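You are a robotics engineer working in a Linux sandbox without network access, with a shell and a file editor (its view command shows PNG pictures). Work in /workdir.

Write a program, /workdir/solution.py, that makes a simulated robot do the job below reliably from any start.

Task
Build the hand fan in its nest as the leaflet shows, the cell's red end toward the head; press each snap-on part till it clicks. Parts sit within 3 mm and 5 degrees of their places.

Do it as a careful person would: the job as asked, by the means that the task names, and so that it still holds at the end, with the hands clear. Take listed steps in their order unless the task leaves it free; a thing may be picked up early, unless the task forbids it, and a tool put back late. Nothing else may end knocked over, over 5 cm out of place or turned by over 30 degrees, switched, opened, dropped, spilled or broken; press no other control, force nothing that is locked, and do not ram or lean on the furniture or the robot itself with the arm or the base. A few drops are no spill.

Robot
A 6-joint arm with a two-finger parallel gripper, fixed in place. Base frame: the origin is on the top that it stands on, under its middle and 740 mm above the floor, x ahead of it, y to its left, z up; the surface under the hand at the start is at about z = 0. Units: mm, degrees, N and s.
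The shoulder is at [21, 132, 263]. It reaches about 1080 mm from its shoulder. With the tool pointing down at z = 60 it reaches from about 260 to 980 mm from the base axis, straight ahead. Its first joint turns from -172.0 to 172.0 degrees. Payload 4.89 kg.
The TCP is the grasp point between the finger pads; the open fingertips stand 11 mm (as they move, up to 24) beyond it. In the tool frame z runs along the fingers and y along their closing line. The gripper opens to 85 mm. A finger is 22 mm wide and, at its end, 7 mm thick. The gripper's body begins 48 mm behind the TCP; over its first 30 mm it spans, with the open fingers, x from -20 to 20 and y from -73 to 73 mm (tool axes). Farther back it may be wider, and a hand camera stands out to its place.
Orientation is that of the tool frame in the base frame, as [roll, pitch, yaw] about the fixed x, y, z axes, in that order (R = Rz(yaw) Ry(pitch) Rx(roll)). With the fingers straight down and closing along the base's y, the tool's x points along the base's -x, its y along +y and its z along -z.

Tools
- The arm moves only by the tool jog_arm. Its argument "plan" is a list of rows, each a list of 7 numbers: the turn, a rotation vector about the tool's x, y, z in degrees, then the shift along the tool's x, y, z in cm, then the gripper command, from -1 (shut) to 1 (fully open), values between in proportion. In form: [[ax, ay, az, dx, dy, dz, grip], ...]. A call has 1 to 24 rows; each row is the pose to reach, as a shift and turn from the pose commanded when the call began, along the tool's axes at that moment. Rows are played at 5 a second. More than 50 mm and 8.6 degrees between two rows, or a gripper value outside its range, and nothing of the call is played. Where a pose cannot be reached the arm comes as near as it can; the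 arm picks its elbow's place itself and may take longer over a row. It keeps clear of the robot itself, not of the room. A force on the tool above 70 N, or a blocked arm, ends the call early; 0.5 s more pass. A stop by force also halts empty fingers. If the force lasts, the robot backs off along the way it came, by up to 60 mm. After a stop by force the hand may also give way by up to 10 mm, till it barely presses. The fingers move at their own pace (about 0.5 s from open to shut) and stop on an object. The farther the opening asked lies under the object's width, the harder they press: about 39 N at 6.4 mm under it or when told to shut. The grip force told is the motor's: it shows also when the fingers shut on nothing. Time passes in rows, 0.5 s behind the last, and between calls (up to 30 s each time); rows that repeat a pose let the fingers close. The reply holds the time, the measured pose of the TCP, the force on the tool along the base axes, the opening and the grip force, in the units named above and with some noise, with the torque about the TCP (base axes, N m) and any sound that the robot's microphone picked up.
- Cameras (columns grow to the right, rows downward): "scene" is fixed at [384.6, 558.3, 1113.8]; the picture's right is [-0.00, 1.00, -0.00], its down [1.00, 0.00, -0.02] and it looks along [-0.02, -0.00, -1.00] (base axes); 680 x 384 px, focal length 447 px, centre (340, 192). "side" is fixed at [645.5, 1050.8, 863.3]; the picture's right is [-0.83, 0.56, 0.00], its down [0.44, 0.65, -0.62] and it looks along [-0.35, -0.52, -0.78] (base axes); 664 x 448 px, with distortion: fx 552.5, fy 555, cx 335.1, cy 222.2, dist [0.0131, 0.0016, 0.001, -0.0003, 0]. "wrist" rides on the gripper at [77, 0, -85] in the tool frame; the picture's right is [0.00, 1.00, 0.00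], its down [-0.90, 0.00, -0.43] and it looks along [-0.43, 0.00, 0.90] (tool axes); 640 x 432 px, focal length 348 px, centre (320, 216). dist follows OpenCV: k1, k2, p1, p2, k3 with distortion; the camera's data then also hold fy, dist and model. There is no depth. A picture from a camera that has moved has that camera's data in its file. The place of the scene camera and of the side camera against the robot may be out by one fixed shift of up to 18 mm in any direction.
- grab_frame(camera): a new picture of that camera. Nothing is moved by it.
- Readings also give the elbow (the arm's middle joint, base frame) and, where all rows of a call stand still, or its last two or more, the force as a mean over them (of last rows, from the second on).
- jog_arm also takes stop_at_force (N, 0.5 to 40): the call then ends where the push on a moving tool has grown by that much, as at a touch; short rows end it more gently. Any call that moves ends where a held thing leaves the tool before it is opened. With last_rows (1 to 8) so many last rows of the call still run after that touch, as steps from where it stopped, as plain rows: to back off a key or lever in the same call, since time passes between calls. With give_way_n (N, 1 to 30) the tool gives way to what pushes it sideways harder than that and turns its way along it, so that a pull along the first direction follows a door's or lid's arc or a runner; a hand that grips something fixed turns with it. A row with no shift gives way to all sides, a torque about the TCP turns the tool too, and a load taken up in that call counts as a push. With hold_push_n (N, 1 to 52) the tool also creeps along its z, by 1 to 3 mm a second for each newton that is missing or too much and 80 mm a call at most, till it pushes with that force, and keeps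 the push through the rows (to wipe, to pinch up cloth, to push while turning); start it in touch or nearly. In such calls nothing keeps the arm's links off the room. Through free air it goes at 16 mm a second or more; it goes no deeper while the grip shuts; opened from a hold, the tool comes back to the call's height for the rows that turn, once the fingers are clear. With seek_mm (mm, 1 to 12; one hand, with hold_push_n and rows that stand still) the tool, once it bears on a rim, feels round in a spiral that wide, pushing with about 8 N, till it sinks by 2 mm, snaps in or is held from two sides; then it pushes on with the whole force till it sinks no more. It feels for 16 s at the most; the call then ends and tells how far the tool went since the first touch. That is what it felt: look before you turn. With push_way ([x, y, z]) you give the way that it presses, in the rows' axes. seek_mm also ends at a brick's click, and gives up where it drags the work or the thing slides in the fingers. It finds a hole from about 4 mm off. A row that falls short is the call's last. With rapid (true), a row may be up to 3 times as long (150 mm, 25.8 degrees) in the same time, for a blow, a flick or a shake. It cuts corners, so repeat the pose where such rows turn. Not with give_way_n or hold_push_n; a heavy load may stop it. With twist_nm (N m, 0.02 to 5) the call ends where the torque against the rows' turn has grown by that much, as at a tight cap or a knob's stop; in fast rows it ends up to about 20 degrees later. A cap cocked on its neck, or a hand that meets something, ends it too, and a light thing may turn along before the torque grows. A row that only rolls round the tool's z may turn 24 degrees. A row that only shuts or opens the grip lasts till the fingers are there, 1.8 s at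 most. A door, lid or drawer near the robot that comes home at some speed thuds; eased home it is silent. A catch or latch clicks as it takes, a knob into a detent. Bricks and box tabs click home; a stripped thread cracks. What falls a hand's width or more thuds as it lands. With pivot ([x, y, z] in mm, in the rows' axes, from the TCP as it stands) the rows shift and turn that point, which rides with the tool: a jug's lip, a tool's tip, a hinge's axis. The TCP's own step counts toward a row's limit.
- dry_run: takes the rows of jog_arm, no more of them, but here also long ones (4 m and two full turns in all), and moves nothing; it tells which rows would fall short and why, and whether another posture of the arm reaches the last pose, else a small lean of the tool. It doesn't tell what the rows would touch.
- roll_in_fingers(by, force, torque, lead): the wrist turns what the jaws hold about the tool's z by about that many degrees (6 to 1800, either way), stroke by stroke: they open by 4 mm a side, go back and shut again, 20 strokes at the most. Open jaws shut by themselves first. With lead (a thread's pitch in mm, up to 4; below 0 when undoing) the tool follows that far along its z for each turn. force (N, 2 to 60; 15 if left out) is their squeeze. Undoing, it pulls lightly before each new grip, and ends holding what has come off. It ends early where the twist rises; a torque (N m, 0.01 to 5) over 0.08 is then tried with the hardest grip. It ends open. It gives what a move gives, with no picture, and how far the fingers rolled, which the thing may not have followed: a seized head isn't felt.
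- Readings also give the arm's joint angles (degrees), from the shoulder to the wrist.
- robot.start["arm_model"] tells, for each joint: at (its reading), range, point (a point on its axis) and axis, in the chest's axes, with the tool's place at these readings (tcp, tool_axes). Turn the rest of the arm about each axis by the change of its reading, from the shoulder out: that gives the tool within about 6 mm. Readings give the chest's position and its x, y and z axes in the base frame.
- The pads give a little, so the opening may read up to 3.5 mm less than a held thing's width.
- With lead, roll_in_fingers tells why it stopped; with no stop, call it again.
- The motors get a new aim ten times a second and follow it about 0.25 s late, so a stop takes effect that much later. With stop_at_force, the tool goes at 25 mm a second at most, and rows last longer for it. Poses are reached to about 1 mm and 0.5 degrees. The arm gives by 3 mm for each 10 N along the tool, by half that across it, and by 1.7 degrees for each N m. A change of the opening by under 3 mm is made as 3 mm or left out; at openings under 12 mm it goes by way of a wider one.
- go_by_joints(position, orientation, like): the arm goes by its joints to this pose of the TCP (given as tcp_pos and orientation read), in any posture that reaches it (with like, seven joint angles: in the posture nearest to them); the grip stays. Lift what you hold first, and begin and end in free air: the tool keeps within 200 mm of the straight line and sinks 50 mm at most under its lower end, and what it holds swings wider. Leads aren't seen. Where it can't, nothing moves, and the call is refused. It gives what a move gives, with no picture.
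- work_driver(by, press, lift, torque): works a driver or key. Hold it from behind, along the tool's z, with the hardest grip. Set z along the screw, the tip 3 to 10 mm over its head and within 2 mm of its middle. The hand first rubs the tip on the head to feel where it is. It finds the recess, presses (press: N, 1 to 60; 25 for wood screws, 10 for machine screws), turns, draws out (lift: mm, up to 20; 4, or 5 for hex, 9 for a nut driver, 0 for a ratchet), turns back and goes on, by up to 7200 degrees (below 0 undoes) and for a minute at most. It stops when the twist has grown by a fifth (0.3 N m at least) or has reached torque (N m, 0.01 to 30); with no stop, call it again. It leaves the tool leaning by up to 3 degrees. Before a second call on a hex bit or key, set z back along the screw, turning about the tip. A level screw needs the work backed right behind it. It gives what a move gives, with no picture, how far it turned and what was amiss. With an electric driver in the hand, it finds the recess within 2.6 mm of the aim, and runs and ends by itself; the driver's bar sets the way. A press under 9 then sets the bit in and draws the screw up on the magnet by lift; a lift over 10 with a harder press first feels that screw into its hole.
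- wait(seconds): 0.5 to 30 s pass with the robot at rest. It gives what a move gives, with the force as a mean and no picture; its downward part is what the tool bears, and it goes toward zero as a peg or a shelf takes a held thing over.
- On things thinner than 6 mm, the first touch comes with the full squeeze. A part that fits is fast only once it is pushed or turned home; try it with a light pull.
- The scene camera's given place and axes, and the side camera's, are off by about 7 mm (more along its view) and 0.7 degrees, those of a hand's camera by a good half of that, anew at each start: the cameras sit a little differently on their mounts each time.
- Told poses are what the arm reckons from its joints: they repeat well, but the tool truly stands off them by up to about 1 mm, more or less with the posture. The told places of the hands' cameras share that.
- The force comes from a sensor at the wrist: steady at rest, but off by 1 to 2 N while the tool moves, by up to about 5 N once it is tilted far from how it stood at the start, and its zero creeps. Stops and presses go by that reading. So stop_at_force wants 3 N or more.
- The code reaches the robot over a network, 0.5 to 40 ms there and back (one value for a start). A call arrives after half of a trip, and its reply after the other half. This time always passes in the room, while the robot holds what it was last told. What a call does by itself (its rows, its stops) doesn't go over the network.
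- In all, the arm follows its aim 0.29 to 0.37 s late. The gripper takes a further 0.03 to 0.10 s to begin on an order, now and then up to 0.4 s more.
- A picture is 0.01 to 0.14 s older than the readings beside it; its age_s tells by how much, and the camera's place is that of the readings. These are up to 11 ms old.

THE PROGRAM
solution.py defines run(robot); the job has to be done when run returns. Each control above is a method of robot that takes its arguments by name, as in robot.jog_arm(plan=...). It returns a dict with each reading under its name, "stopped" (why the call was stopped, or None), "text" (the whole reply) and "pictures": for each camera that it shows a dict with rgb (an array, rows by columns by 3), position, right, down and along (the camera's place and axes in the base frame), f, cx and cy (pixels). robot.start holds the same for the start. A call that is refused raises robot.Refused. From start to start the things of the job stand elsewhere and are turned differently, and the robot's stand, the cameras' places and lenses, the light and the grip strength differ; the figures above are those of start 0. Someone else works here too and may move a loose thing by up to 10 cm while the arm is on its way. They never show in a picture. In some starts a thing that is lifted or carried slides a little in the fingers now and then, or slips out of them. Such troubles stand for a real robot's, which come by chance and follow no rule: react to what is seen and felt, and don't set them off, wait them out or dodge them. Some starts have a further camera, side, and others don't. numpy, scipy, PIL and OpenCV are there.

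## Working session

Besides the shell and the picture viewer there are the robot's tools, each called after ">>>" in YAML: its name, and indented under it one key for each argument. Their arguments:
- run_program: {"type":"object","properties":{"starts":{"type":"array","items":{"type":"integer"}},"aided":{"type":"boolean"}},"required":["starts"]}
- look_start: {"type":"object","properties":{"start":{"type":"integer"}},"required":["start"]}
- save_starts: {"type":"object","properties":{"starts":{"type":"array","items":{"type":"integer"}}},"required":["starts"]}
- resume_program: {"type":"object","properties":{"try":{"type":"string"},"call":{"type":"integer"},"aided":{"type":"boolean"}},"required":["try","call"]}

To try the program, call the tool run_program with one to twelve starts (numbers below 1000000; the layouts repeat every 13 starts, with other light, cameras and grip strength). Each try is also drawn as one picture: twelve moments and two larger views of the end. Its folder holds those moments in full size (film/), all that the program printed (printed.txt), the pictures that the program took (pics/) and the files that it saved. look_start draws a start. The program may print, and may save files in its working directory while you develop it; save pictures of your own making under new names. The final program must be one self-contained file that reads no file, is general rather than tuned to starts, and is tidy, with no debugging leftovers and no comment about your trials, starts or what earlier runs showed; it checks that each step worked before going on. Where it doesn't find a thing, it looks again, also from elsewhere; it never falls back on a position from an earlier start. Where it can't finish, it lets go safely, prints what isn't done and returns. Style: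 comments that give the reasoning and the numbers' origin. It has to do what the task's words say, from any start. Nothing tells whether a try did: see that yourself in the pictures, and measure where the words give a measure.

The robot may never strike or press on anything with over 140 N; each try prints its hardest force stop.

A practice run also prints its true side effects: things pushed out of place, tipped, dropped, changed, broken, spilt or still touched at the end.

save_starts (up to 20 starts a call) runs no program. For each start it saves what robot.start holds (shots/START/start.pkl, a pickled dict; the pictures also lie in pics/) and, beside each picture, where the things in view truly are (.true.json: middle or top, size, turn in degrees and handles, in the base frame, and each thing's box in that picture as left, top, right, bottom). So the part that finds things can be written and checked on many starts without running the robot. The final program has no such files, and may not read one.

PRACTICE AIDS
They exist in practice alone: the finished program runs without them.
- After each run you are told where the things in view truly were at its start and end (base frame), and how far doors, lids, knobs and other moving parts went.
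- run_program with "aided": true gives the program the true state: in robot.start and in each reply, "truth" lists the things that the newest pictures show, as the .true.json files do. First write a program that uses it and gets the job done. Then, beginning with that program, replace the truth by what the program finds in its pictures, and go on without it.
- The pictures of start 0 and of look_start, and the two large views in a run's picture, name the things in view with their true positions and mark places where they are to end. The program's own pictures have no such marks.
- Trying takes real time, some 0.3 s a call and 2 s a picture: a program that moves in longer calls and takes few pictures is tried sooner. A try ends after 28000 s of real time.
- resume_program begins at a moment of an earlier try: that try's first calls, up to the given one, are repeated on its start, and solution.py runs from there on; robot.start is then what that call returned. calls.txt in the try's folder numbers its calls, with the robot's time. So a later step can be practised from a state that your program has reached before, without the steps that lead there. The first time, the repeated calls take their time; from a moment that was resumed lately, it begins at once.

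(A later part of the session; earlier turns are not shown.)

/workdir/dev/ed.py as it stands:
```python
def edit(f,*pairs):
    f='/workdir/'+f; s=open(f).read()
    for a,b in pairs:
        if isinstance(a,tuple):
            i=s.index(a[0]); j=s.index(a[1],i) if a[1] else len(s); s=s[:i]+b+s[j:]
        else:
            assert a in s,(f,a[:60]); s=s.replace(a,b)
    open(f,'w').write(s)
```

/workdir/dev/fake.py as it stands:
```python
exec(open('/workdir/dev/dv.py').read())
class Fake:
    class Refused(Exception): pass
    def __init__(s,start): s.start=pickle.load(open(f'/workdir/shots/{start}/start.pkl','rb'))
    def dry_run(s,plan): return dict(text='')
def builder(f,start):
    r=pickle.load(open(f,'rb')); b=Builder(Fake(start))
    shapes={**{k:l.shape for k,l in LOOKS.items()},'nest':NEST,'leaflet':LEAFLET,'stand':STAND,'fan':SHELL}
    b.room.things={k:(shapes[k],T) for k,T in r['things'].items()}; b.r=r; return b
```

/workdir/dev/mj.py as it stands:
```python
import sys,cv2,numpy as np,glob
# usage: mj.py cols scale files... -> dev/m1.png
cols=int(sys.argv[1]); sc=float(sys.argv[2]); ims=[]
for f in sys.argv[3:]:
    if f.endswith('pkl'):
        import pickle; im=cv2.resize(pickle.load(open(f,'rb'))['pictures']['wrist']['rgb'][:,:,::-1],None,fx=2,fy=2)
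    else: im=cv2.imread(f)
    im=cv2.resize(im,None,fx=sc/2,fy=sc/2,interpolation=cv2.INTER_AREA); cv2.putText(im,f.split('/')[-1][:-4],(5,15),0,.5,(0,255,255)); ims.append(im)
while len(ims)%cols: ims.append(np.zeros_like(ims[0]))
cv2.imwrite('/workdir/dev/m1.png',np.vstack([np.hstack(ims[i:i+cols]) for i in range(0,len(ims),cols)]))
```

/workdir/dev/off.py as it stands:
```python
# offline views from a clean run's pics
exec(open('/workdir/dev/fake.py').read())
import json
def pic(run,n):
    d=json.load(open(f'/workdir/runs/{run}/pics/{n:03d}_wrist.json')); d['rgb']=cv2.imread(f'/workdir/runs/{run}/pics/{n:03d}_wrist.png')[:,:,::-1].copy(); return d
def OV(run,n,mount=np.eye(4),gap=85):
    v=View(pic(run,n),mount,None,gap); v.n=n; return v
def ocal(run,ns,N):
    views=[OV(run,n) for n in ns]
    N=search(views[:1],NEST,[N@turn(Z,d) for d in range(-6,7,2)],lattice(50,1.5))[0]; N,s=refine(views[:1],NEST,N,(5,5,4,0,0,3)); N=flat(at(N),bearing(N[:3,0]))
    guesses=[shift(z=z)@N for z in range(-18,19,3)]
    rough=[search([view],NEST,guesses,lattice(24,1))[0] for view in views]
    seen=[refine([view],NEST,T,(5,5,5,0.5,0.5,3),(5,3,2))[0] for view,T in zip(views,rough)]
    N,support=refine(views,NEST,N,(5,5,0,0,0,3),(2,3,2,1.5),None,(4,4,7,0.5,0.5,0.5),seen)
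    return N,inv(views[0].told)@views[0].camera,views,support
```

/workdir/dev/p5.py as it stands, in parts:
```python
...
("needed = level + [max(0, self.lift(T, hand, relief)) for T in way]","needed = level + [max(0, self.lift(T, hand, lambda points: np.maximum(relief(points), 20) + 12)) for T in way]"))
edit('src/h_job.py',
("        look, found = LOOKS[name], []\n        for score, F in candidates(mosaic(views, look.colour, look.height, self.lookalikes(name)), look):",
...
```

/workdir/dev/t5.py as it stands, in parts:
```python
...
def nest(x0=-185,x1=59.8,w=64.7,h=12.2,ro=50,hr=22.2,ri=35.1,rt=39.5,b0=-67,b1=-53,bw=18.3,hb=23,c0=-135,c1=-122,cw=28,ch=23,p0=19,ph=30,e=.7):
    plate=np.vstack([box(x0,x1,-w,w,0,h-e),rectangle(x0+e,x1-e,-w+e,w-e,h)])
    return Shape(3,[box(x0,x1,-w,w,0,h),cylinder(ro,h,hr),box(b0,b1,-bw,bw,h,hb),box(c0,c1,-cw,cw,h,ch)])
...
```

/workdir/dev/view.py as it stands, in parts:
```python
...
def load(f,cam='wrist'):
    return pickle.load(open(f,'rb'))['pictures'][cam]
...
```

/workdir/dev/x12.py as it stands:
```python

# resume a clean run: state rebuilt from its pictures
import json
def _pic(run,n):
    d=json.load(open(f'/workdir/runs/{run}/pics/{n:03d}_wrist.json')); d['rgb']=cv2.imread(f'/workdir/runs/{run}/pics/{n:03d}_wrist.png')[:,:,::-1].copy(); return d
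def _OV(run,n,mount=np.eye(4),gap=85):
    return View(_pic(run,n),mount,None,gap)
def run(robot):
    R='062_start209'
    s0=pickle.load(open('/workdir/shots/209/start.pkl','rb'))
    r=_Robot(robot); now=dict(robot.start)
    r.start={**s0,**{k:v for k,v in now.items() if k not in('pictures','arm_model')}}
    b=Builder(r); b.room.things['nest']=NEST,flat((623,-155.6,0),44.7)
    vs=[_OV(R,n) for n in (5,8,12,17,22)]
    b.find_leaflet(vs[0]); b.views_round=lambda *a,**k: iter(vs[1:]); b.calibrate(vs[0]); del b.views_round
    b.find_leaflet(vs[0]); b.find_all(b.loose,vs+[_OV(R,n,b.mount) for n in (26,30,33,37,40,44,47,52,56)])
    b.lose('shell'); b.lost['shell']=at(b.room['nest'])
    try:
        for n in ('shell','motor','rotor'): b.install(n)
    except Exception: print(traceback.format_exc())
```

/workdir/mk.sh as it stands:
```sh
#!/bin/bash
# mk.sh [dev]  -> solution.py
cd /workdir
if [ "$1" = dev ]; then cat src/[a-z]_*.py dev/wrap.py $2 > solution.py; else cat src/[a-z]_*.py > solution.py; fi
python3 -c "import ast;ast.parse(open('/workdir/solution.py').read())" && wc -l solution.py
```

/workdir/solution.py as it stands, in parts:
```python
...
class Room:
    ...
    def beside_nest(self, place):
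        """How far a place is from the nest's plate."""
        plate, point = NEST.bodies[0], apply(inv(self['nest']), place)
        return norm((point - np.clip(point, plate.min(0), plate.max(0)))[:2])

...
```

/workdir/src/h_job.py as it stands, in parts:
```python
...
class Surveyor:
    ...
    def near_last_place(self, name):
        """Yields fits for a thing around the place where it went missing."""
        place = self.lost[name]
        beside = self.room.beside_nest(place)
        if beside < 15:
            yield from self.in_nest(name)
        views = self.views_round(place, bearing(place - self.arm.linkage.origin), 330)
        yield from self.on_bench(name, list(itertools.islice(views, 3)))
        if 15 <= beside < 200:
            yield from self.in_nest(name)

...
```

```bash
cd /workdir
cat > dev/cell.py <<'E'
# cell.py RUN...: the last two pictures of a run that show the red end near the image middle, before the cover
import sys,glob,cv2,numpy as np,subprocess,json
fs=[]
for run in sys.argv[1:]:
    P=sorted(glob.glob(f'/workdir/runs/{run}/pics/*_wrist.png'),key=lambda f:int(f.split('/')[-1].split('_')[0])); ok=[]
    for f in P:
        b,g,r=cv2.imread(f).astype(float).transpose(2,0,1)
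        if abs(json.load(open(f[:-3]+'json'))['position'][2]-200)<3 and ((r>1.9*g)&(r>70)).sum()>250: ok.append(f)
    fs+=ok[-4:]
subprocess.run(['python3','/workdir/dev/mj.py','4','1']+fs)
E
python3 dev/cell.py 062_start206; ./mk.sh; awk 'length>120' solution.py
```

```text
1920 solution.py
```

View /workdir/dev/m1.png

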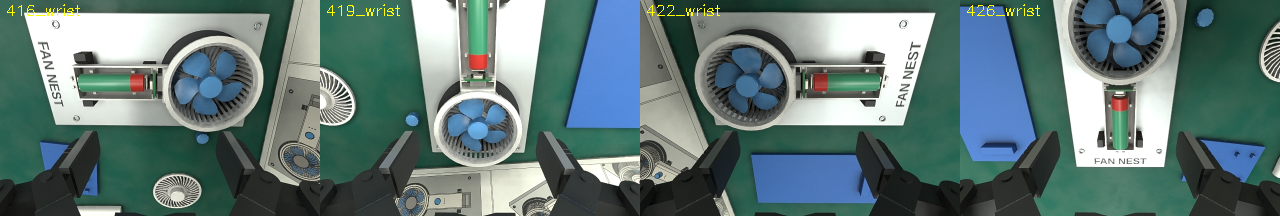

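```bash
cd /workdir; python3 - <<'E'
exec(open('/workdir/dev/ed.py').read())
edit('src/h_job.py',('''        """Yields fits for a thing around the place where it went missing."""
        place = self.lost[name]
        beside = self.room.beside_nest(place)
        if beside < 15:
''','''        """Yields fits for a thing around the place where it went missing, and in the nest."""
        place = self.lost[name]
        at_nest = self.room.beside_nest(place) < 15
        if at_nest:
'''),('        if 15 <= beside < 200:\n','        if not at_nest:\n'))
E
./mk.sh; awk 'length>120' solution.py; mkdir -p old/src11; cp src/* old/src11/
```

```text
1920 solution.py
```

>>> run_program:
  starts: [222,213,214,215,216,217]

```text
start 222: the program ran to its end; ended at 1458 s after 962 calls; force stops 0; side effects: none; picture: runs/068_start222/film.png
truly, at the start (base frame, mm): rear shell middle [405.0, -42.0, 23.0], turned -69.0 degrees; circuit board middle [777.0, -448.0, 3.0], turned 113.0 degrees; fan motor middle [352.0, 98.0, 12.0], turned -170.0 degrees; small rotor middle [198.0, 54.0, 8.0], turned 135.0 degrees; battery cell middle [653.0, -418.0, 15.0], turned -57.0 degrees; handle cover middle [681.0, -296.0, 10.0], turned -121.0 degrees; speed knob middle [839.0, -423.0, 5.0], turned -144.0 degrees; tail loop middle [380.0, -298.0, 12.0], turned -138.0 degrees; front guard middle [426.0, -411.0, 6.0], turned 59.0 degrees; hub cap middle [747.0, -210.0, 5.0], turned -102.0 degrees; hand fan leaflet middle [787.0, 7.0, 133.0], turned -46.0 degrees
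truly, at the end (base frame, mm): rear shell middle [589.0, -189.0, 33.0], turned -45.0 degrees; circuit board middle [582.0, -195.0, 35.0], turned -45.0 degrees; fan motor middle [622.0, -155.0, 29.0], turned 55.0 degrees; small rotor middle [623.0, -156.0, 41.0], turned -131.0 degrees; battery cell middle [554.0, -224.0, 33.0], turned 135.0 degrees; handle cover middle [558.0, -219.0, 45.0], turned -46.0 degrees; speed knob middle [572.0, -205.0, 54.0], turned 80.0 degrees; tail loop middle [518.0, -259.0, 35.0], turned -46.0 degrees; front guard middle [622.0, -155.0, 57.0], turned -130.0 degrees; hub cap middle [622.0, -155.0, 60.0], turned 123.0 degrees; shell rest middle [404.0, -108.0, 8.0], turned -15.0 degrees; cell holder middle [641.0, -399.0, 7.0], turned -58.0 degrees; hand fan leaflet middle [787.0, 7.0, 133.0], turned -46.0 degrees
rotor: stopped in row 11: the held thing left the tool; the commanded pose is now the measured one
rotor: stopped in row 19: the held thing left the tool; the commanded pose is now the measured one
cell: the cell has slid in the fingers
tail: stopped in row 3: the held thing left the tool; the commanded pose is now the measured one
guard: stopped in row 23: the held thing left the tool; the commanded pose is now the measured one
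The fan is built.

start 213: the program ran to its end; ended at 924 s after 660 calls; force stops 0; side effects: none; picture: runs/068_start213/film.png
truly, at the start (base frame, mm): rear shell middle [112.0, 382.0, 24.0], turned 89.0 degrees; circuit board middle [143.0, 862.0, 3.0], turned 144.0 degrees; fan motor middle [361.0, 528.0, 12.0], turned -139.0 degrees; small rotor middle [386.0, 437.0, 8.0], turned 120.0 degrees; battery cell middle [286.0, 759.0, 15.0], turned 97.0 degrees; handle cover middle [237.0, 915.0, 10.0], turned 9.0 degrees; speed knob middle [203.0, 706.0, 5.0], turned -162.0 degrees; tail loop middle [238.0, 182.0, 12.0], turned -83.0 degrees; front guard middle [97.0, 707.0, 7.0], turned -23.0 degrees; hub cap middle [416.0, 703.0, 5.0], turned 179.0 degrees; shell rest middle [201.0, 351.0, 8.0], turned 93.0 degrees
truly, at the end (base frame, mm): rear shell middle [167.0, 550.0, 33.0], turned 90.0 degrees; circuit board middle [176.0, 550.0, 35.0], turned 90.0 degrees; fan motor middle [120.0, 550.0, 29.0], turned -140.0 degrees; small rotor middle [119.0, 551.0, 41.0], turned 61.0 degrees; battery cell middle [217.0, 550.0, 33.0], turned 90.0 degrees; handle cover middle [211.0, 550.0, 45.0], turned 90.0 degrees; speed knob middle [191.0, 550.0, 54.0], turned -163.0 degrees; tail loop middle [267.0, 550.0, 36.0], turned 90.0 degrees; front guard middle [120.0, 550.0, 57.0], turned -23.0 degrees; hub cap middle [120.0, 550.0, 60.0], turned 179.0 degrees; shell rest middle [201.0, 351.0, 8.0], turned 93.0 degrees; hand fan leaflet middle [-98.0, 471.0, 133.0], turned 92.0 degrees; cell holder middle [290.0, 737.0, 7.0], turned 98.0 degrees
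board: the board is no longer where it was seen
The fan is built.

start 214: the program ran to its end; ended at 808 s after 611 calls; force stops 0; side effects: none; picture: runs/068_start214/film.png
truly, at the start (base frame, mm): rear shell middle [378.0, 543.0, 22.0], turned -60.0 degrees; circuit board middle [418.0, 398.0, 3.0], turned 79.0 degrees; fan motor middle [113.0, 437.0, 12.0], turned -13.0 degrees; small rotor middle [437.0, 321.0, 8.0], turned 3.0 degrees; battery cell middle [389.0, 730.0, 15.0], turned 55.0 degrees; handle cover middle [154.0, 691.0, 10.0], turned 67.0 degrees; speed knob middle [235.0, 682.0, 5.0], turned -47.0 degrees; tail loop middle [315.0, 144.0, 12.0], turned -17.0 degrees; front guard middle [211.0, 826.0, 6.0], turned -21.0 degrees; hub cap middle [514.0, 880.0, 5.0], turned -56.0 degrees; shell rest middle [248.0, 380.0, 8.0], turned 90.0 degrees
truly, at the end (base frame, mm): rear shell middle [217.0, 550.0, 33.0], turned 90.0 degrees; circuit board middle [226.0, 549.0, 35.0], turned 90.0 degrees; fan motor middle [169.0, 550.0, 29.0], turned -13.0 degrees; small rotor middle [169.0, 551.0, 41.0], turned 4.0 degrees; battery cell middle [266.0, 550.0, 33.0], turned 90.0 degrees; handle cover middle [260.0, 550.0, 45.0], turned 90.0 degrees; speed knob middle [240.0, 550.0, 54.0], turned -48.0 degrees; tail loop middle [316.0, 550.0, 35.0], turned 90.0 degrees; front guard middle [169.0, 550.0, 57.0], turned -21.0 degrees; hub cap middle [169.0, 550.0, 60.0], turned -56.0 degrees; shell rest middle [248.0, 380.0, 8.0], turned 90.0 degrees; hand fan leaflet middle [-33.0, 546.0, 133.0], turned 88.0 degrees; cell holder middle [376.0, 711.0, 7.0], turned 55.0 degrees
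The fan is built.

start 215: the program ran to its end; ended at 796 s after 608 calls; force stops 0; side effects: none; picture: runs/068_start215/film.png
truly, at the start (base frame, mm): rear shell middle [332.0, 343.0, 20.0], turned -95.0 degrees; circuit board middle [66.0, 780.0, 3.0], turned -6.0 degrees; fan motor middle [291.0, 452.0, 12.0], turned -39.0 degrees; small rotor middle [219.0, 119.0, 8.0], turned -60.0 degrees; battery cell middle [222.0, 790.0, 15.0], turned 93.0 degrees; handle cover middle [350.0, 826.0, 10.0], turned -95.0 degrees; speed knob middle [404.0, 773.0, 5.0], turned 122.0 degrees; tail loop middle [126.0, 267.0, 12.0], turned -25.0 degrees; front guard middle [66.0, 689.0, 7.0], turned 68.0 degrees; hub cap middle [278.0, 596.0, 5.0], turned -54.0 degrees
truly, at the end (base frame, mm): rear shell middle [116.0, 550.0, 33.0], turned 90.0 degrees; circuit board middle [125.0, 550.0, 35.0], turned 90.0 degrees; fan motor middle [69.0, 550.0, 29.0], turned -39.0 degrees; small rotor middle [70.0, 550.0, 41.0], turned -68.0 degrees; battery cell middle [166.0, 550.0, 34.0], turned 90.0 degrees; handle cover middle [160.0, 550.0, 45.0], turned 90.0 degrees; speed knob middle [139.0, 550.0, 54.0], turned 122.0 degrees; tail loop middle [216.0, 550.0, 36.0], turned 90.0 degrees; front guard middle [69.0, 550.0, 57.0], turned 68.0 degrees; hub cap middle [69.0, 550.0, 60.0], turned -55.0 degrees; shell rest middle [148.0, 380.0, 8.0], turned 90.0 degrees; hand fan leaflet middle [-135.0, 481.0, 133.0], turned 87.0 degrees; cell holder middle [224.0, 767.0, 7.0], turned 93.0 degrees
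The fan is built.

start 216: the program ran to its end; ended at 1128 s after 839 calls; force stops 0; side effects: none; picture: runs/068_start216/film.png
truly, at the start (base frame, mm): rear shell middle [172.0, -620.0, 23.0], turned 163.0 degrees; circuit board middle [426.0, -524.0, 3.0], turned 165.0 degrees; fan motor middle [292.0, -893.0, 12.0], turned -67.0 degrees; small rotor middle [452.0, -609.0, 8.0], turned -73.0 degrees; battery cell middle [344.0, -248.0, 15.0], turned 60.0 degrees; handle cover middle [488.0, -227.0, 10.0], turned -165.0 degrees; speed knob middle [227.0, -319.0, 5.0], turned -8.0 degrees; tail loop middle [236.0, -809.0, 12.0], turned 121.0 degrees; front guard middle [395.0, -84.0, 6.0], turned 171.0 degrees; hub cap middle [168.0, -314.0, 5.0], turned 129.0 degrees; hand fan leaflet middle [10.0, -591.0, 133.0], turned 89.0 degrees; cell holder middle [333.0, -267.0, 7.0], turned 60.0 degrees; shell rest middle [249.0, -620.0, 8.0], turned 90.0 degrees
truly, at the end (base frame, mm): rear shell middle [218.0, -450.0, 33.0], turned 90.0 degrees; circuit board middle [227.0, -449.0, 35.0], turned 90.0 degrees; fan motor middle [170.0, -450.0, 29.0], turned -67.0 degrees; small rotor middle [171.0, -449.0, 41.0], turned -68.0 degrees; battery cell middle [267.0, -450.0, 33.0], turned 90.0 degrees; handle cover middle [261.0, -450.0, 45.0], turned 90.0 degrees; speed knob middle [241.0, -450.0, 54.0], turned -1.0 degrees; tail loop middle [317.0, -449.0, 35.0], turned 91.0 degrees; front guard middle [170.0, -450.0, 57.0], turned 171.0 degrees; hub cap middle [170.0, -450.0, 60.0], turned 128.0 degrees; cell holder middle [334.0, -269.0, 7.0], turned 61.0 degrees; shell rest middle [249.0, -620.0, 8.0], turned 90.0 degrees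; hand fan leaflet middle [10.0, -591.0, 133.0], turned 89.0 degrees
board: stopped in row 17: the held thing left the tool; the commanded pose is now the measured one
board: the board is no longer where it was seen
The fan is built.

start 217: the program ran to its end; ended at 782 s after 626 calls; force stops 0; side effects: none; picture: runs/068_start217/film.png
truly, at the start (base frame, mm): rear shell middle [623.0, -168.0, 27.0], turned 42.0 degrees; circuit board middle [485.0, -134.0, 3.0], turned -119.0 degrees; fan motor middle [875.0, -168.0, 12.0], turned -1.0 degrees; small rotor middle [965.0, -358.0, 8.0], turned -58.0 degrees; battery cell middle [292.0, -287.0, 15.0], turned 177.0 degrees; handle cover middle [312.0, -201.0, 10.0], turned -78.0 degrees; speed knob middle [399.0, -339.0, 5.0], turned -147.0 degrees; tail loop middle [800.0, -207.0, 12.0], turned 56.0 degrees; front guard middle [390.0, -414.0, 7.0], turned 175.0 degrees; hub cap middle [392.0, 13.0, 5.0], turned 21.0 degrees; cell holder middle [314.0, -288.0, 7.0], turned 177.0 degrees; hand fan leaflet middle [489.0, -577.0, 133.0], turned 178.0 degrees; shell rest middle [661.0, -249.0, 8.0], turned -173.0 degrees
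truly, at the end (base frame, mm): rear shell middle [500.0, -332.0, 33.0], turned -180.0 degrees; circuit board middle [500.0, -324.0, 35.0], turned -180.0 degrees; fan motor middle [500.0, -380.0, 29.0], turned 89.0 degrees; small rotor middle [500.0, -379.0, 41.0], turned 22.0 degrees; battery cell middle [500.0, -283.0, 33.0], turned 180.0 degrees; handle cover middle [500.0, -289.0, 45.0], turned -180.0 degrees; speed knob middle [500.0, -309.0, 54.0], turned -57.0 degrees; tail loop middle [500.0, -233.0, 36.0], turned -180.0 degrees; front guard middle [500.0, -380.0, 57.0], turned -95.0 degrees; hub cap middle [500.0, -380.0, 60.0], turned 116.0 degrees; shell rest middle [661.0, -249.0, 8.0], turned -173.0 degrees; cell holder middle [315.0, -288.0, 7.0], turned 176.0 degrees; hand fan leaflet middle [489.0, -577.0, 133.0], turned 178.0 degrees
The fan is built.
```

```bash
cd /workdir; python3 dev/cell.py 068_start222
```

```text
(no output)
```

View /workdir/dev/m1.png

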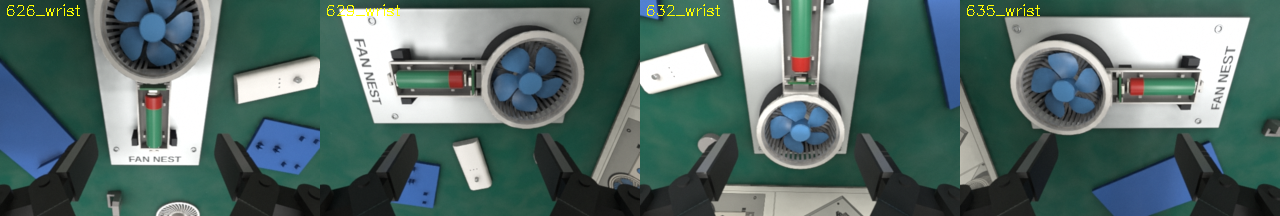

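>>> run_program:
  starts: [218,219,220,221,223,224]

```text
start 218: the program ran to its end; ended at 853 s after 618 calls; force stops 0; side effects: none; picture: runs/069_start218/film.png
truly, at the start (base frame, mm): rear shell middle [429.0, -58.0, 28.0], turned -26.0 degrees; circuit board middle [776.0, -136.0, 3.0], turned 116.0 degrees; fan motor middle [336.0, -273.0, 12.0], turned 51.0 degrees; small rotor middle [215.0, 66.0, 8.0], turned 111.0 degrees; battery cell middle [718.0, -108.0, 15.0], turned -6.0 degrees; handle cover middle [686.0, 54.0, 10.0], turned 123.0 degrees; speed knob middle [703.0, -12.0, 5.0], turned 36.0 degrees; tail loop middle [296.0, -131.0, 12.0], turned -95.0 degrees; front guard middle [674.0, -292.0, 6.0], turned -83.0 degrees; hub cap middle [866.0, -123.0, 5.0], turned -49.0 degrees; cell holder middle [695.0, -105.0, 7.0], turned -6.0 degrees; shell rest middle [380.0, -49.0, 8.0], turned 0.0 degrees
truly, at the end (base frame, mm): rear shell middle [550.0, -18.0, 33.0], turned 0.0 degrees; circuit board middle [550.0, -26.0, 35.0], turned 0.0 degrees; fan motor middle [550.0, 30.0, 29.0], turned -38.0 degrees; small rotor middle [550.0, 31.0, 41.0], turned -14.0 degrees; battery cell middle [550.0, -67.0, 33.0], turned -1.0 degrees; handle cover middle [550.0, -61.0, 45.0], turned 0.0 degrees; speed knob middle [550.0, -41.0, 54.0], turned -69.0 degrees; tail loop middle [550.0, -117.0, 35.0], turned 0.0 degrees; front guard middle [550.0, 30.0, 57.0], turned -173.0 degrees; hub cap middle [550.0, 30.0, 60.0], turned -140.0 degrees; shell rest middle [380.0, -49.0, 8.0], turned 0.0 degrees; cell holder middle [695.0, -105.0, 7.0], turned -6.0 degrees; hand fan leaflet middle [530.0, 235.0, 133.0], turned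 1.0 degrees
The fan is built.

start 219: the program ran to its end; ended at 914 s after 667 calls; force stops 0; side effects: none; picture: runs/069_start219/film.png
truly, at the start (base frame, mm): rear shell middle [586.0, -128.0, 22.0], turned -10.0 degrees; circuit board middle [84.0, -228.0, 3.0], turned -89.0 degrees; fan motor middle [797.0, -166.0, 12.0], turned 121.0 degrees; small rotor middle [797.0, -242.0, 8.0], turned 7.0 degrees; battery cell middle [325.0, -191.0, 15.0], turned 172.0 degrees; handle cover middle [245.0, -220.0, 10.0], turned 1.0 degrees; speed knob middle [412.0, -390.0, 5.0], turned 144.0 degrees; tail loop middle [752.0, -110.0, 12.0], turned 149.0 degrees; front guard middle [301.0, -361.0, 7.0], turned -124.0 degrees; hub cap middle [173.0, -328.0, 5.0], turned 143.0 degrees; hand fan leaflet middle [565.0, -561.0, 133.0], turned -175.0 degrees; cell holder middle [347.0, -194.0, 7.0], turned 172.0 degrees; shell rest middle [669.0, -300.0, 8.0], turned -180.0 degrees
truly, at the end (base frame, mm): rear shell middle [499.0, -332.0, 33.0], turned -180.0 degrees; circuit board middle [498.0, -323.0, 35.0], turned -180.0 degrees; fan motor middle [499.0, -379.0, 29.0], turned -148.0 degrees; small rotor middle [498.0, -379.0, 41.0], turned 94.0 degrees; battery cell middle [498.0, -282.0, 33.0], turned -180.0 degrees; handle cover middle [498.0, -289.0, 45.0], turned -180.0 degrees; speed knob middle [499.0, -309.0, 54.0], turned -126.0 degrees; tail loop middle [498.0, -232.0, 36.0], turned -180.0 degrees; front guard middle [499.0, -379.0, 57.0], turned -34.0 degrees; hub cap middle [499.0, -379.0, 60.0], turned -124.0 degrees; shell rest middle [669.0, -300.0, 8.0], turned -180.0 degrees; cell holder middle [347.0, -194.0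, 7.0], turned 172.0 degrees; hand fan leaflet middle [565.0, -561.0, 133.0], turned -175.0 degrees
shell: the shell has slid in the fingers
The fan is built.

start 220: the program ran to its end; ended at 861 s after 627 calls; force stops 0; side effects: none; picture: runs/069_start220/film.png
truly, at the start (base frame, mm): rear shell middle [378.0, -368.0, 18.0], turned -74.0 degrees; circuit board middle [753.0, -229.0, 3.0], turned 160.0 degrees; fan motor middle [405.0, 45.0, 12.0], turned 123.0 degrees; small rotor middle [254.0, 110.0, 8.0], turned 128.0 degrees; battery cell middle [657.0, -352.0, 15.0], turned -32.0 degrees; handle cover middle [573.0, -470.0, 10.0], turned -18.0 degrees; speed knob middle [878.0, -423.0, 5.0], turned -33.0 degrees; tail loop middle [207.0, -65.0, 12.0], turned -151.0 degrees; front guard middle [787.0, -516.0, 6.0], turned -164.0 degrees; hub cap middle [497.0, -528.0, 5.0], turned -147.0 degrees; shell rest middle [446.0, -91.0, 8.0], turned -45.0 degrees; cell holder middle [638.0, -340.0, 7.0], turned -32.0 degrees; hand fan leaflet middle [796.0, -23.0, 133.0], turned -47.0 degrees
truly, at the end (base frame, mm): rear shell middle [589.0, -189.0, 33.0], turned -45.0 degrees; circuit board middle [582.0, -195.0, 35.0], turned -45.0 degrees; fan motor middle [622.0, -155.0, 29.0], turned -12.0 degrees; small rotor middle [622.0, -154.0, 41.0], turned 13.0 degrees; battery cell middle [554.0, -224.0, 33.0], turned -45.0 degrees; handle cover middle [558.0, -219.0, 45.0], turned -45.0 degrees; speed knob middle [572.0, -205.0, 54.0], turned -168.0 degrees; tail loop middle [518.0, -259.0, 35.0], turned -45.0 degrees; front guard middle [622.0, -155.0, 57.0], turned 61.0 degrees; hub cap middle [622.0, -155.0, 60.0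], turned 78.0 degrees; cell holder middle [638.0, -340.0, 7.0], turned -32.0 degrees; shell rest middle [446.0, -91.0, 8.0], turned -45.0 degrees; hand fan leaflet middle [796.0, -23.0, 133.0], turned -47.0 degrees
The fan is built.

start 221: the program ran to its end; ended at 924 s after 658 calls; force stops 0; side effects: none; picture: runs/069_start221/film.png
truly, at the start (base frame, mm): rear shell middle [218.0, 358.0, 24.0], turned -29.0 degrees; circuit board middle [423.0, 613.0, 3.0], turned 177.0 degrees; fan motor middle [415.0, 485.0, 12.0], turned 98.0 degrees; small rotor middle [395.0, 196.0, 8.0], turned 158.0 degrees; battery cell middle [304.0, 720.0, 15.0], turned 99.0 degrees; handle cover middle [198.0, 677.0, 10.0], turned 91.0 degrees; speed knob middle [217.0, 937.0, 5.0], turned 101.0 degrees; tail loop middle [326.0, 49.0, 12.0], turned 68.0 degrees; front guard middle [77.0, 749.0, 7.0], turned 120.0 degrees; hub cap middle [204.0, 764.0, 5.0], turned 63.0 degrees; hand fan leaflet middle [-29.0, 456.0, 133.0], turned 82.0 degrees
truly, at the end (base frame, mm): rear shell middle [217.0, 500.0, 33.0], turned 90.0 degrees; circuit board middle [226.0, 500.0, 35.0], turned 90.0 degrees; fan motor middle [170.0, 500.0, 29.0], turned 98.0 degrees; small rotor middle [169.0, 500.0, 41.0], turned 118.0 degrees; battery cell middle [267.0, 500.0, 34.0], turned 90.0 degrees; handle cover middle [261.0, 500.0, 45.0], turned 90.0 degrees; speed knob middle [241.0, 500.0, 54.0], turned 101.0 degrees; tail loop middle [317.0, 500.0, 36.0], turned 90.0 degrees; front guard middle [170.0, 500.0, 57.0], turned 119.0 degrees; hub cap middle [170.0, 500.0, 60.0], turned 62.0 degrees; shell rest middle [249.0, 330.0, 8.0], turned 90.0 degrees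; hand fan leaflet middle [-29.0, 456.0, 133.0], turned 82.0 degrees; cell holder middle [308.0, 697.0, 7.0], turned 99.0 degrees
shell: the shell does not go in
board: the board lies the other way round
The fan is built.

start 223: the program ran to its end; ended at 879 s after 645 calls; force stops 0; side effects: none; picture: runs/069_start223/film.png
truly, at the start (base frame, mm): rear shell middle [318.0, 385.0, 23.0], turned -162.0 degrees; circuit board middle [348.0, 723.0, 3.0], turned -71.0 degrees; fan motor middle [475.0, 202.0, 12.0], turned 19.0 degrees; small rotor middle [243.0, 206.0, 8.0], turned 116.0 degrees; battery cell middle [280.0, 683.0, 15.0], turned 90.0 degrees; handle cover middle [176.0, 667.0, 10.0], turned -77.0 degrees; speed knob middle [93.0, 616.0, 5.0], turned -37.0 degrees; tail loop middle [125.0, 187.0, 12.0], turned -83.0 degrees; front guard middle [40.0, 772.0, 7.0], turned -161.0 degrees; hub cap middle [186.0, 802.0, 5.0], turned 7.0 degrees; hand fan leaflet middle [-62.0, 453.0, 133.0], turned 84.0 degrees; shell rest middle [199.0, 330.0, 8.0], turned 90.0 degrees
truly, at the end (base frame, mm): rear shell middle [167.0, 500.0, 33.0], turned 90.0 degrees; circuit board middle [176.0, 500.0, 35.0], turned 90.0 degrees; fan motor middle [120.0, 500.0, 29.0], turned -11.0 degrees; small rotor middle [119.0, 501.0, 41.0], turned 61.0 degrees; battery cell middle [217.0, 500.0, 34.0], turned 90.0 degrees; handle cover middle [211.0, 500.0, 45.0], turned 90.0 degrees; speed knob middle [191.0, 500.0, 54.0], turned -36.0 degrees; tail loop middle [267.0, 500.0, 36.0], turned 89.0 degrees; front guard middle [120.0, 500.0, 57.0], turned -162.0 degrees; hub cap middle [120.0, 500.0, 60.0], turned 6.0 degrees; shell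 rest middle [199.0, 330.0, 8.0], turned 90.0 degrees; hand fan leaflet middle [-62.0, 453.0, 133.0], turned 84.0 degrees; cell holder middle [279.0, 660.0, 7.0], turned 90.0 degrees
The fan is built.

start 224: the program ran to its end; ended at 915 s after 651 calls; force stops 0; side effects: none; picture: runs/069_start224/film.png
truly, at the start (base frame, mm): rear shell middle [249.0, -405.0, 26.0], turned -40.0 degrees; circuit board middle [172.0, -837.0, 3.0], turned -90.0 degrees; fan motor middle [323.0, -218.0, 12.0], turned 59.0 degrees; small rotor middle [274.0, -110.0, 8.0], turned 131.0 degrees; battery cell middle [171.0, -677.0, 15.0], turned -104.0 degrees; handle cover middle [332.0, -647.0, 10.0], turned 74.0 degrees; speed knob middle [434.0, -714.0, 5.0], turned -39.0 degrees; tail loop middle [190.0, -144.0, 12.0], turned -155.0 degrees; front guard middle [372.0, -800.0, 6.0], turned 98.0 degrees; hub cap middle [273.0, -831.0, 5.0], turned -145.0 degrees; hand fan leaflet middle [560.0, -440.0, 133.0], turned -84.0 degrees; shell rest middle [301.0, -330.0, 8.0], turned -90.0 degrees; cell holder middle [177.0, -655.0, 7.0], turned -104.0 degrees
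truly, at the end (base frame, mm): rear shell middle [332.0, -500.0, 33.0], turned -90.0 degrees; circuit board middle [324.0, -500.0, 35.0], turned -90.0 degrees; fan motor middle [380.0, -500.0, 29.0], turned -122.0 degrees; small rotor middle [381.0, -499.0, 41.0], turned -32.0 degrees; battery cell middle [283.0, -500.0, 34.0], turned -90.0 degrees; handle cover middle [289.0, -500.0, 45.0], turned -90.0 degrees; speed knob middle [309.0, -500.0, 54.0], turned -121.0 degrees; tail loop middle [233.0, -499.0, 35.0], turned -91.0 degrees; front guard middle [380.0, -500.0, 57.0], turned -83.0 degrees; hub cap middle [380.0, -500.0, 60.0], turned 33.0 degrees; shell rest middle [301.0, -330.0, 8.0], turned -90.0 degrees; cell holder middle [177.0, -655.0, 7.0], turned -104.0 degrees; hand fan leaflet middle [560.0, -440.0, 133.0], turned -84.0 degrees
board: the board lies the other way round
knob: stopped in row 17: the held thing left the tool; the commanded pose is now the measured one
The fan is built.
```

>>> run_program:
  starts: [5001,17002,90003,250004,610005,870006]

```text
start 5001: the program ran to its end; ended at 805 s after 619 calls; force stops 0; side effects: none; picture: runs/070_start5001/film.png
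truly, at the start (base frame, mm): rear shell middle [621.0, -167.0, 27.0], turned 42.0 degrees; circuit board middle [483.0, -133.0, 3.0], turned -119.0 degrees; fan motor middle [873.0, -167.0, 12.0], turned -1.0 degrees; small rotor middle [964.0, -357.0, 8.0], turned -58.0 degrees; battery cell middle [291.0, -286.0, 15.0], turned 177.0 degrees; handle cover middle [311.0, -201.0, 10.0], turned -78.0 degrees; speed knob middle [398.0, -339.0, 5.0], turned -147.0 degrees; tail loop middle [799.0, -206.0, 12.0], turned 56.0 degrees; front guard middle [389.0, -413.0, 7.0], turned 175.0 degrees; hub cap middle [390.0, 14.0, 5.0], turned 21.0 degrees
truly, at the end (base frame, mm): rear shell middle [499.0, -332.0, 33.0], turned -180.0 degrees; circuit board middle [499.0, -323.0, 35.0], turned -180.0 degrees; fan motor middle [499.0, -379.0, 29.0], turned 89.0 degrees; small rotor middle [498.0, -378.0, 41.0], turned 22.0 degrees; battery cell middle [499.0, -282.0, 34.0], turned -180.0 degrees; handle cover middle [499.0, -289.0, 45.0], turned -180.0 degrees; speed knob middle [499.0, -309.0, 54.0], turned -57.0 degrees; tail loop middle [499.0, -232.0, 36.0], turned -180.0 degrees; front guard middle [499.0, -379.0, 57.0], turned -95.0 degrees; hub cap middle [499.0, -379.0, 60.0], turned 111.0 degrees; cell holder middle [313.0, -287.0, 7.0], turned 177.0 degrees; shell rest middle [659.0, -249.0, 8.0], turned -173.0 degrees; hand fan leaflet middle [488.0, -576.0, 133.0], turned 179.0 degrees
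The fan is built.

start 17002: the program ran to its end; ended at 985 s after 680 calls; force stops 0; side effects: none; picture: runs/070_start17002/film.png
truly, at the start (base frame, mm): rear shell middle [586.0, -128.0, 22.0], turned -10.0 degrees; circuit board middle [84.0, -228.0, 3.0], turned -89.0 degrees; fan motor middle [797.0, -166.0, 12.0], turned 121.0 degrees; small rotor middle [797.0, -242.0, 8.0], turned 7.0 degrees; battery cell middle [325.0, -191.0, 15.0], turned 172.0 degrees; handle cover middle [245.0, -220.0, 10.0], turned 1.0 degrees; speed knob middle [412.0, -390.0, 5.0], turned 144.0 degrees; tail loop middle [752.0, -110.0, 12.0], turned 149.0 degrees; front guard middle [301.0, -361.0, 7.0], turned -124.0 degrees; hub cap middle [173.0, -328.0, 5.0], turned 143.0 degrees; hand fan leaflet middle [565.0, -561.0, 133.0], turned -175.0 degrees
truly, at the end (base frame, mm): rear shell middle [499.0, -332.0, 33.0], turned -180.0 degrees; circuit board middle [499.0, -323.0, 35.0], turned -180.0 degrees; fan motor middle [499.0, -379.0, 29.0], turned -149.0 degrees; small rotor middle [498.0, -379.0, 41.0], turned 94.0 degrees; battery cell middle [499.0, -282.0, 33.0], turned 180.0 degrees; handle cover middle [499.0, -289.0, 45.0], turned -180.0 degrees; speed knob middle [499.0, -309.0, 54.0], turned -126.0 degrees; tail loop middle [499.0, -232.0, 36.0], turned -180.0 degrees; front guard middle [499.0, -379.0, 57.0], turned -34.0 degrees; hub cap middle [499.0, -379.0, 60.0], turned -126.0 degrees; cell holder middle [347.0, -194.0, 7.0], turned 172.0 degrees; shell rest middle [669.0, -300.0, 8.0], turned -180.0 degrees; hand fan leaflet middle [565.0, -561.0, 133.0], turned -175.0 degrees
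shell: the shell has slid in the fingers
cover: the cover has slid in the fingers
The fan is built.

start 90003: the program ran to its end; ended at 720 s after 577 calls; force stops 0; side effects: none; picture: runs/070_start90003/film.png
truly, at the start (base frame, mm): rear shell middle [179.0, 393.0, 24.0], turned 85.0 degrees; circuit board middle [231.0, 768.0, 3.0], turned 88.0 degrees; fan motor middle [422.0, 623.0, 12.0], turned -30.0 degrees; small rotor middle [168.0, 267.0, 8.0], turned 84.0 degrees; battery cell middle [345.0, 734.0, 15.0], turned 97.0 degrees; handle cover middle [132.0, 698.0, 10.0], turned 98.0 degrees; speed knob middle [398.0, 843.0, 5.0], turned -32.0 degrees; tail loop middle [400.0, 307.0, 12.0], turned -49.0 degrees; front guard middle [148.0, 858.0, 7.0], turned 176.0 degrees; hub cap middle [480.0, 600.0, 5.0], turned 44.0 degrees; cell holder middle [348.0, 712.0, 7.0], turned 97.0 degrees; shell rest middle [246.0, 396.0, 8.0], turned 96.0 degrees; hand fan leaflet middle [-53.0, 547.0, 133.0], turned 89.0 degrees
truly, at the end (base frame, mm): rear shell middle [217.0, 550.0, 33.0], turned 90.0 degrees; circuit board middle [226.0, 550.0, 35.0], turned 90.0 degrees; fan motor middle [170.0, 550.0, 29.0], turned -30.0 degrees; small rotor middle [169.0, 550.0, 41.0], turned 78.0 degrees; battery cell middle [267.0, 550.0, 33.0], turned 90.0 degrees; handle cover middle [261.0, 550.0, 45.0], turned 90.0 degrees; speed knob middle [241.0, 550.0, 55.0], turned -36.0 degrees; tail loop middle [317.0, 550.0, 36.0], turned 90.0 degrees; front guard middle [170.0, 550.0, 57.0], turned 176.0 degrees; hub cap middle [170.0, 550.0, 60.0], turned 44.0 degrees; shell rest middle [246.0, 396.0, 8.0], turned 96.0 degrees; cell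 holder middle [348.0, 712.0, 7.0], turned 97.0 degrees; hand fan leaflet middle [-53.0, 547.0, 133.0], turned 89.0 degrees
The fan is built.

start 250004: the program ran to its end; ended at 850 s after 617 calls; force stops 0; side effects: none; picture: runs/070_start250004/film.png
truly, at the start (base frame, mm): rear shell middle [405.0, -42.0, 23.0], turned -69.0 degrees; circuit board middle [777.0, -448.0, 3.0], turned 113.0 degrees; fan motor middle [352.0, 98.0, 12.0], turned -170.0 degrees; small rotor middle [198.0, 54.0, 8.0], turned 135.0 degrees; battery cell middle [653.0, -418.0, 15.0], turned -57.0 degrees; handle cover middle [681.0, -296.0, 10.0], turned -121.0 degrees; speed knob middle [839.0, -423.0, 5.0], turned -144.0 degrees; tail loop middle [380.0, -298.0, 12.0], turned -138.0 degrees; front guard middle [426.0, -411.0, 6.0], turned 59.0 degrees; hub cap middle [747.0, -210.0, 5.0], turned -102.0 degrees; shell rest middle [404.0, -108.0, 8.0], turned -15.0 degrees; cell holder middle [641.0, -399.0, 7.0], turned -57.0 degrees
truly, at the end (base frame, mm): rear shell middle [589.0, -189.0, 33.0], turned -45.0 degrees; circuit board middle [582.0, -195.0, 35.0], turned -45.0 degrees; fan motor middle [622.0, -155.0, 29.0], turned 56.0 degrees; small rotor middle [623.0, -154.0, 41.0], turned -32.0 degrees; battery cell middle [554.0, -224.0, 34.0], turned -45.0 degrees; handle cover middle [558.0, -219.0, 45.0], turned -45.0 degrees; speed knob middle [572.0, -205.0, 54.0], turned 82.0 degrees; tail loop middle [518.0, -259.0, 35.0], turned -45.0 degrees; front guard middle [622.0, -155.0, 57.0], turned -77.0 degrees; hub cap middle [622.0, -155.0, 60.0], turned 124.0 degrees; shell rest middle [404.0, -108.0, 8.0], turned -15.0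 degrees; cell holder middle [641.0, -399.0, 7.0], turned -57.0 degrees; hand fan leaflet middle [787.0, 7.0, 133.0], turned -46.0 degrees
The fan is built.

start 610005: the program ran to its end; ended at 726 s after 582 calls; force stops 0; side effects: none; picture: runs/070_start610005/film.png
truly, at the start (base frame, mm): rear shell middle [379.0, 543.0, 22.0], turned -60.0 degrees; circuit board middle [418.0, 398.0, 3.0], turned 79.0 degrees; fan motor middle [113.0, 437.0, 12.0], turned -13.0 degrees; small rotor middle [437.0, 321.0, 8.0], turned 3.0 degrees; battery cell middle [389.0, 730.0, 15.0], turned 55.0 degrees; handle cover middle [154.0, 691.0, 10.0], turned 67.0 degrees; speed knob middle [235.0, 682.0, 5.0], turned -47.0 degrees; tail loop middle [315.0, 144.0, 12.0], turned -17.0 degrees; front guard middle [211.0, 826.0, 6.0], turned -21.0 degrees; hub cap middle [514.0, 880.0, 5.0], turned -56.0 degrees; shell rest middle [249.0, 380.0, 8.0], turned 90.0 degrees; hand fan leaflet middle [-32.0, 546.0, 133.0], turned 88.0 degrees; cell holder middle [376.0, 711.0, 7.0], turned 55.0 degrees
truly, at the end (base frame, mm): rear shell middle [217.0, 550.0, 33.0], turned 90.0 degrees; circuit board middle [226.0, 550.0, 35.0], turned 90.0 degrees; fan motor middle [170.0, 550.0, 29.0], turned -12.0 degrees; small rotor middle [170.0, 551.0, 41.0], turned 4.0 degrees; battery cell middle [267.0, 550.0, 33.0], turned 90.0 degrees; handle cover middle [261.0, 550.0, 45.0], turned 90.0 degrees; speed knob middle [241.0, 550.0, 54.0], turned -47.0 degrees; tail loop middle [317.0, 550.0, 35.0], turned 90.0 degrees; front guard middle [170.0, 550.0, 57.0], turned -20.0 degrees; hub cap middle [170.0, 550.0, 60.0], turned -56.0 degrees; shell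 rest middle [249.0, 380.0, 8.0], turned 90.0 degrees; hand fan leaflet middle [-32.0, 546.0, 133.0], turned 88.0 degrees; cell holder middle [376.0, 711.0, 7.0], turned 55.0 degrees
The fan is built.

start 870006: the program ran to its end; ended at 847 s after 641 calls; force stops 0; side effects: none; picture: runs/070_start870006/film.png
truly, at the start (base frame, mm): rear shell middle [333.0, 343.0, 20.0], turned -95.0 degrees; circuit board middle [67.0, 780.0, 3.0], turned -6.0 degrees; fan motor middle [292.0, 452.0, 12.0], turned -39.0 degrees; small rotor middle [220.0, 119.0, 8.0], turned -60.0 degrees; battery cell middle [223.0, 790.0, 15.0], turned 93.0 degrees; handle cover middle [351.0, 826.0, 10.0], turned -95.0 degrees; speed knob middle [405.0, 773.0, 5.0], turned 122.0 degrees; tail loop middle [128.0, 267.0, 12.0], turned -25.0 degrees; front guard middle [67.0, 689.0, 7.0], turned 68.0 degrees; hub cap middle [279.0, 596.0, 5.0], turned -54.0 degrees; shell rest middle [149.0, 380.0, 8.0], turned 90.0 degrees
truly, at the end (base frame, mm): rear shell middle [117.0, 550.0, 33.0], turned 90.0 degrees; circuit board middle [126.0, 551.0, 35.0], turned 90.0 degrees; fan motor middle [70.0, 550.0, 29.0], turned 145.0 degrees; small rotor middle [71.0, 550.0, 41.0], turned -98.0 degrees; battery cell middle [167.0, 550.0, 33.0], turned 90.0 degrees; handle cover middle [161.0, 550.0, 45.0], turned 90.0 degrees; speed knob middle [141.0, 550.0, 54.0], turned 122.0 degrees; tail loop middle [217.0, 551.0, 36.0], turned 90.0 degrees; front guard middle [70.0, 550.0, 57.0], turned 68.0 degrees; hub cap middle [70.0, 550.0, 60.0], turned -54.0 degrees; shell rest middle [149.0, 380.0, 8.0], turned 90.0 degrees; hand fan leaflet middle [-134.0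, 481.0, 133.0], turned 87.0 degrees; cell holder middle [225.0, 767.0, 7.0], turned 93.0 degrees
motor: the motor is no longer where it was seen
The fan is built.
```

```bash
cd /workdir; cat src/[a-z]_*.py | cmp - solution.py && cmp solution.py runs/070_start90003/solution.py && echo "solution.py = clean build = the one last tried"; tail -3 runs/070_start90003/calls.txt; grep -h -A12 '"speed knob"' shots/209/pics/000_scene.true.json | head -20
```

```text
solution.py = clean build = the one last tried
575 716.5 s dry_run
576 720.4 s jog_arm
577 720.4 s grab_frame
{"time_s": 0.0, "things": [{"name": "rear shell", "centre": [405.0, -42.0, 23.0], "size": [89.0, 184.0, 42.0], "yaw": -69.0, "tilt": 7, "foot_top_z": [-10.0, 56.0], "box": [391, 224, 456, 295]}, {"name": "circuit board", "centre": [777.0, -448.0, 3.0], "size": [26.0, 6.0, 20.0], "yaw": 113.0, "tilt": 95, "foot_top_z": [-1.0, 7.0], "box": [190, 165, 204, 178]}, {"name": "fan motor", "centre": [352.0, 98.0, 12.0], "size": [24.0, 24.0, 24.0], "yaw": -170.0, "tilt": 0, "foot_top_z": [0.0, 24.0], "box": [471, 301, 484, 313]}, {"name": "small rotor", "centre": [198.0, 54.0, 8.0], "size": [68.0, 66.0, 16.0], "yaw": 135.0, "tilt": 0, "foot_top_z": [0.0, 16.0], "box": [512, 241, 542, 273]}, {"name": "battery cell", "centre": [653.0, -418.0, 15.0], "size": [18.0, 65.0, 18.0], "yaw": -57.0, "tilt": 9, "foot_top_z": [5.0, 26.0], "box": [240, 145, 262, 173]}, {"name": "handle cover", "centre": [681.0, -296.0, 10.0], "size": [36.0, 88.0, 20.0], "yaw": -121.0, "tilt": 0, "foot_top_z": [0.0, 20.0], "box": [240, 202, 282, 221]}, {"name": "speed knob", "centre": [839.0, -423.0, 5.0], "size": [16.0, 16.0, 10.0], "yaw": -144.0, "tilt": 0, "foot_top_z": [0.0, 10.0], "box": [172, 188, 180, 196]}, {"name": "tail loop", "centre": [380.0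, -298.0, 12.0], "size": [34.0, 23.0, 24.0], "yaw": -138.0, "tilt": 0, "foot_top_z": [0.0, 25.0], "box": [373, 145, 387, 164]}, {"name": "front guard", "centre": [425.0, -411.0, 6.0], "size": [80.0, 80.0, 13.0], "yaw": 59.0, "tilt": 0, "foot_top_z": [0.0, 13.0], "box": [324, 108, 358, 140]}, {"name": "hub cap", "centre": [747.0, -210.0, 5.0], "size": [32.0, 32.0, 11.0], "yaw": -102.0, "tilt": 0, "foot_top_z": [0.0, 11.0], "box": [242, 251, 258, 266]}, {"name": "cell holder", "centre": [641.0, -399.0, 7.0], "size": [100.0, 80.0, 14.0], "yaw": -57.0, "tilt": 0, "foot_top_z": [0.0, 14.0], "box": [232, 141, 287, 190]}, {"name": "shell rest", "centre": [404.0, -108.0, 8.0], "size": [104.0, 202.0, 16.0], "yaw": -15.0, "tilt": 0, "foot_top_z": [0.0, 17.0], "box": [377, 185, 443, 281]}]}
```

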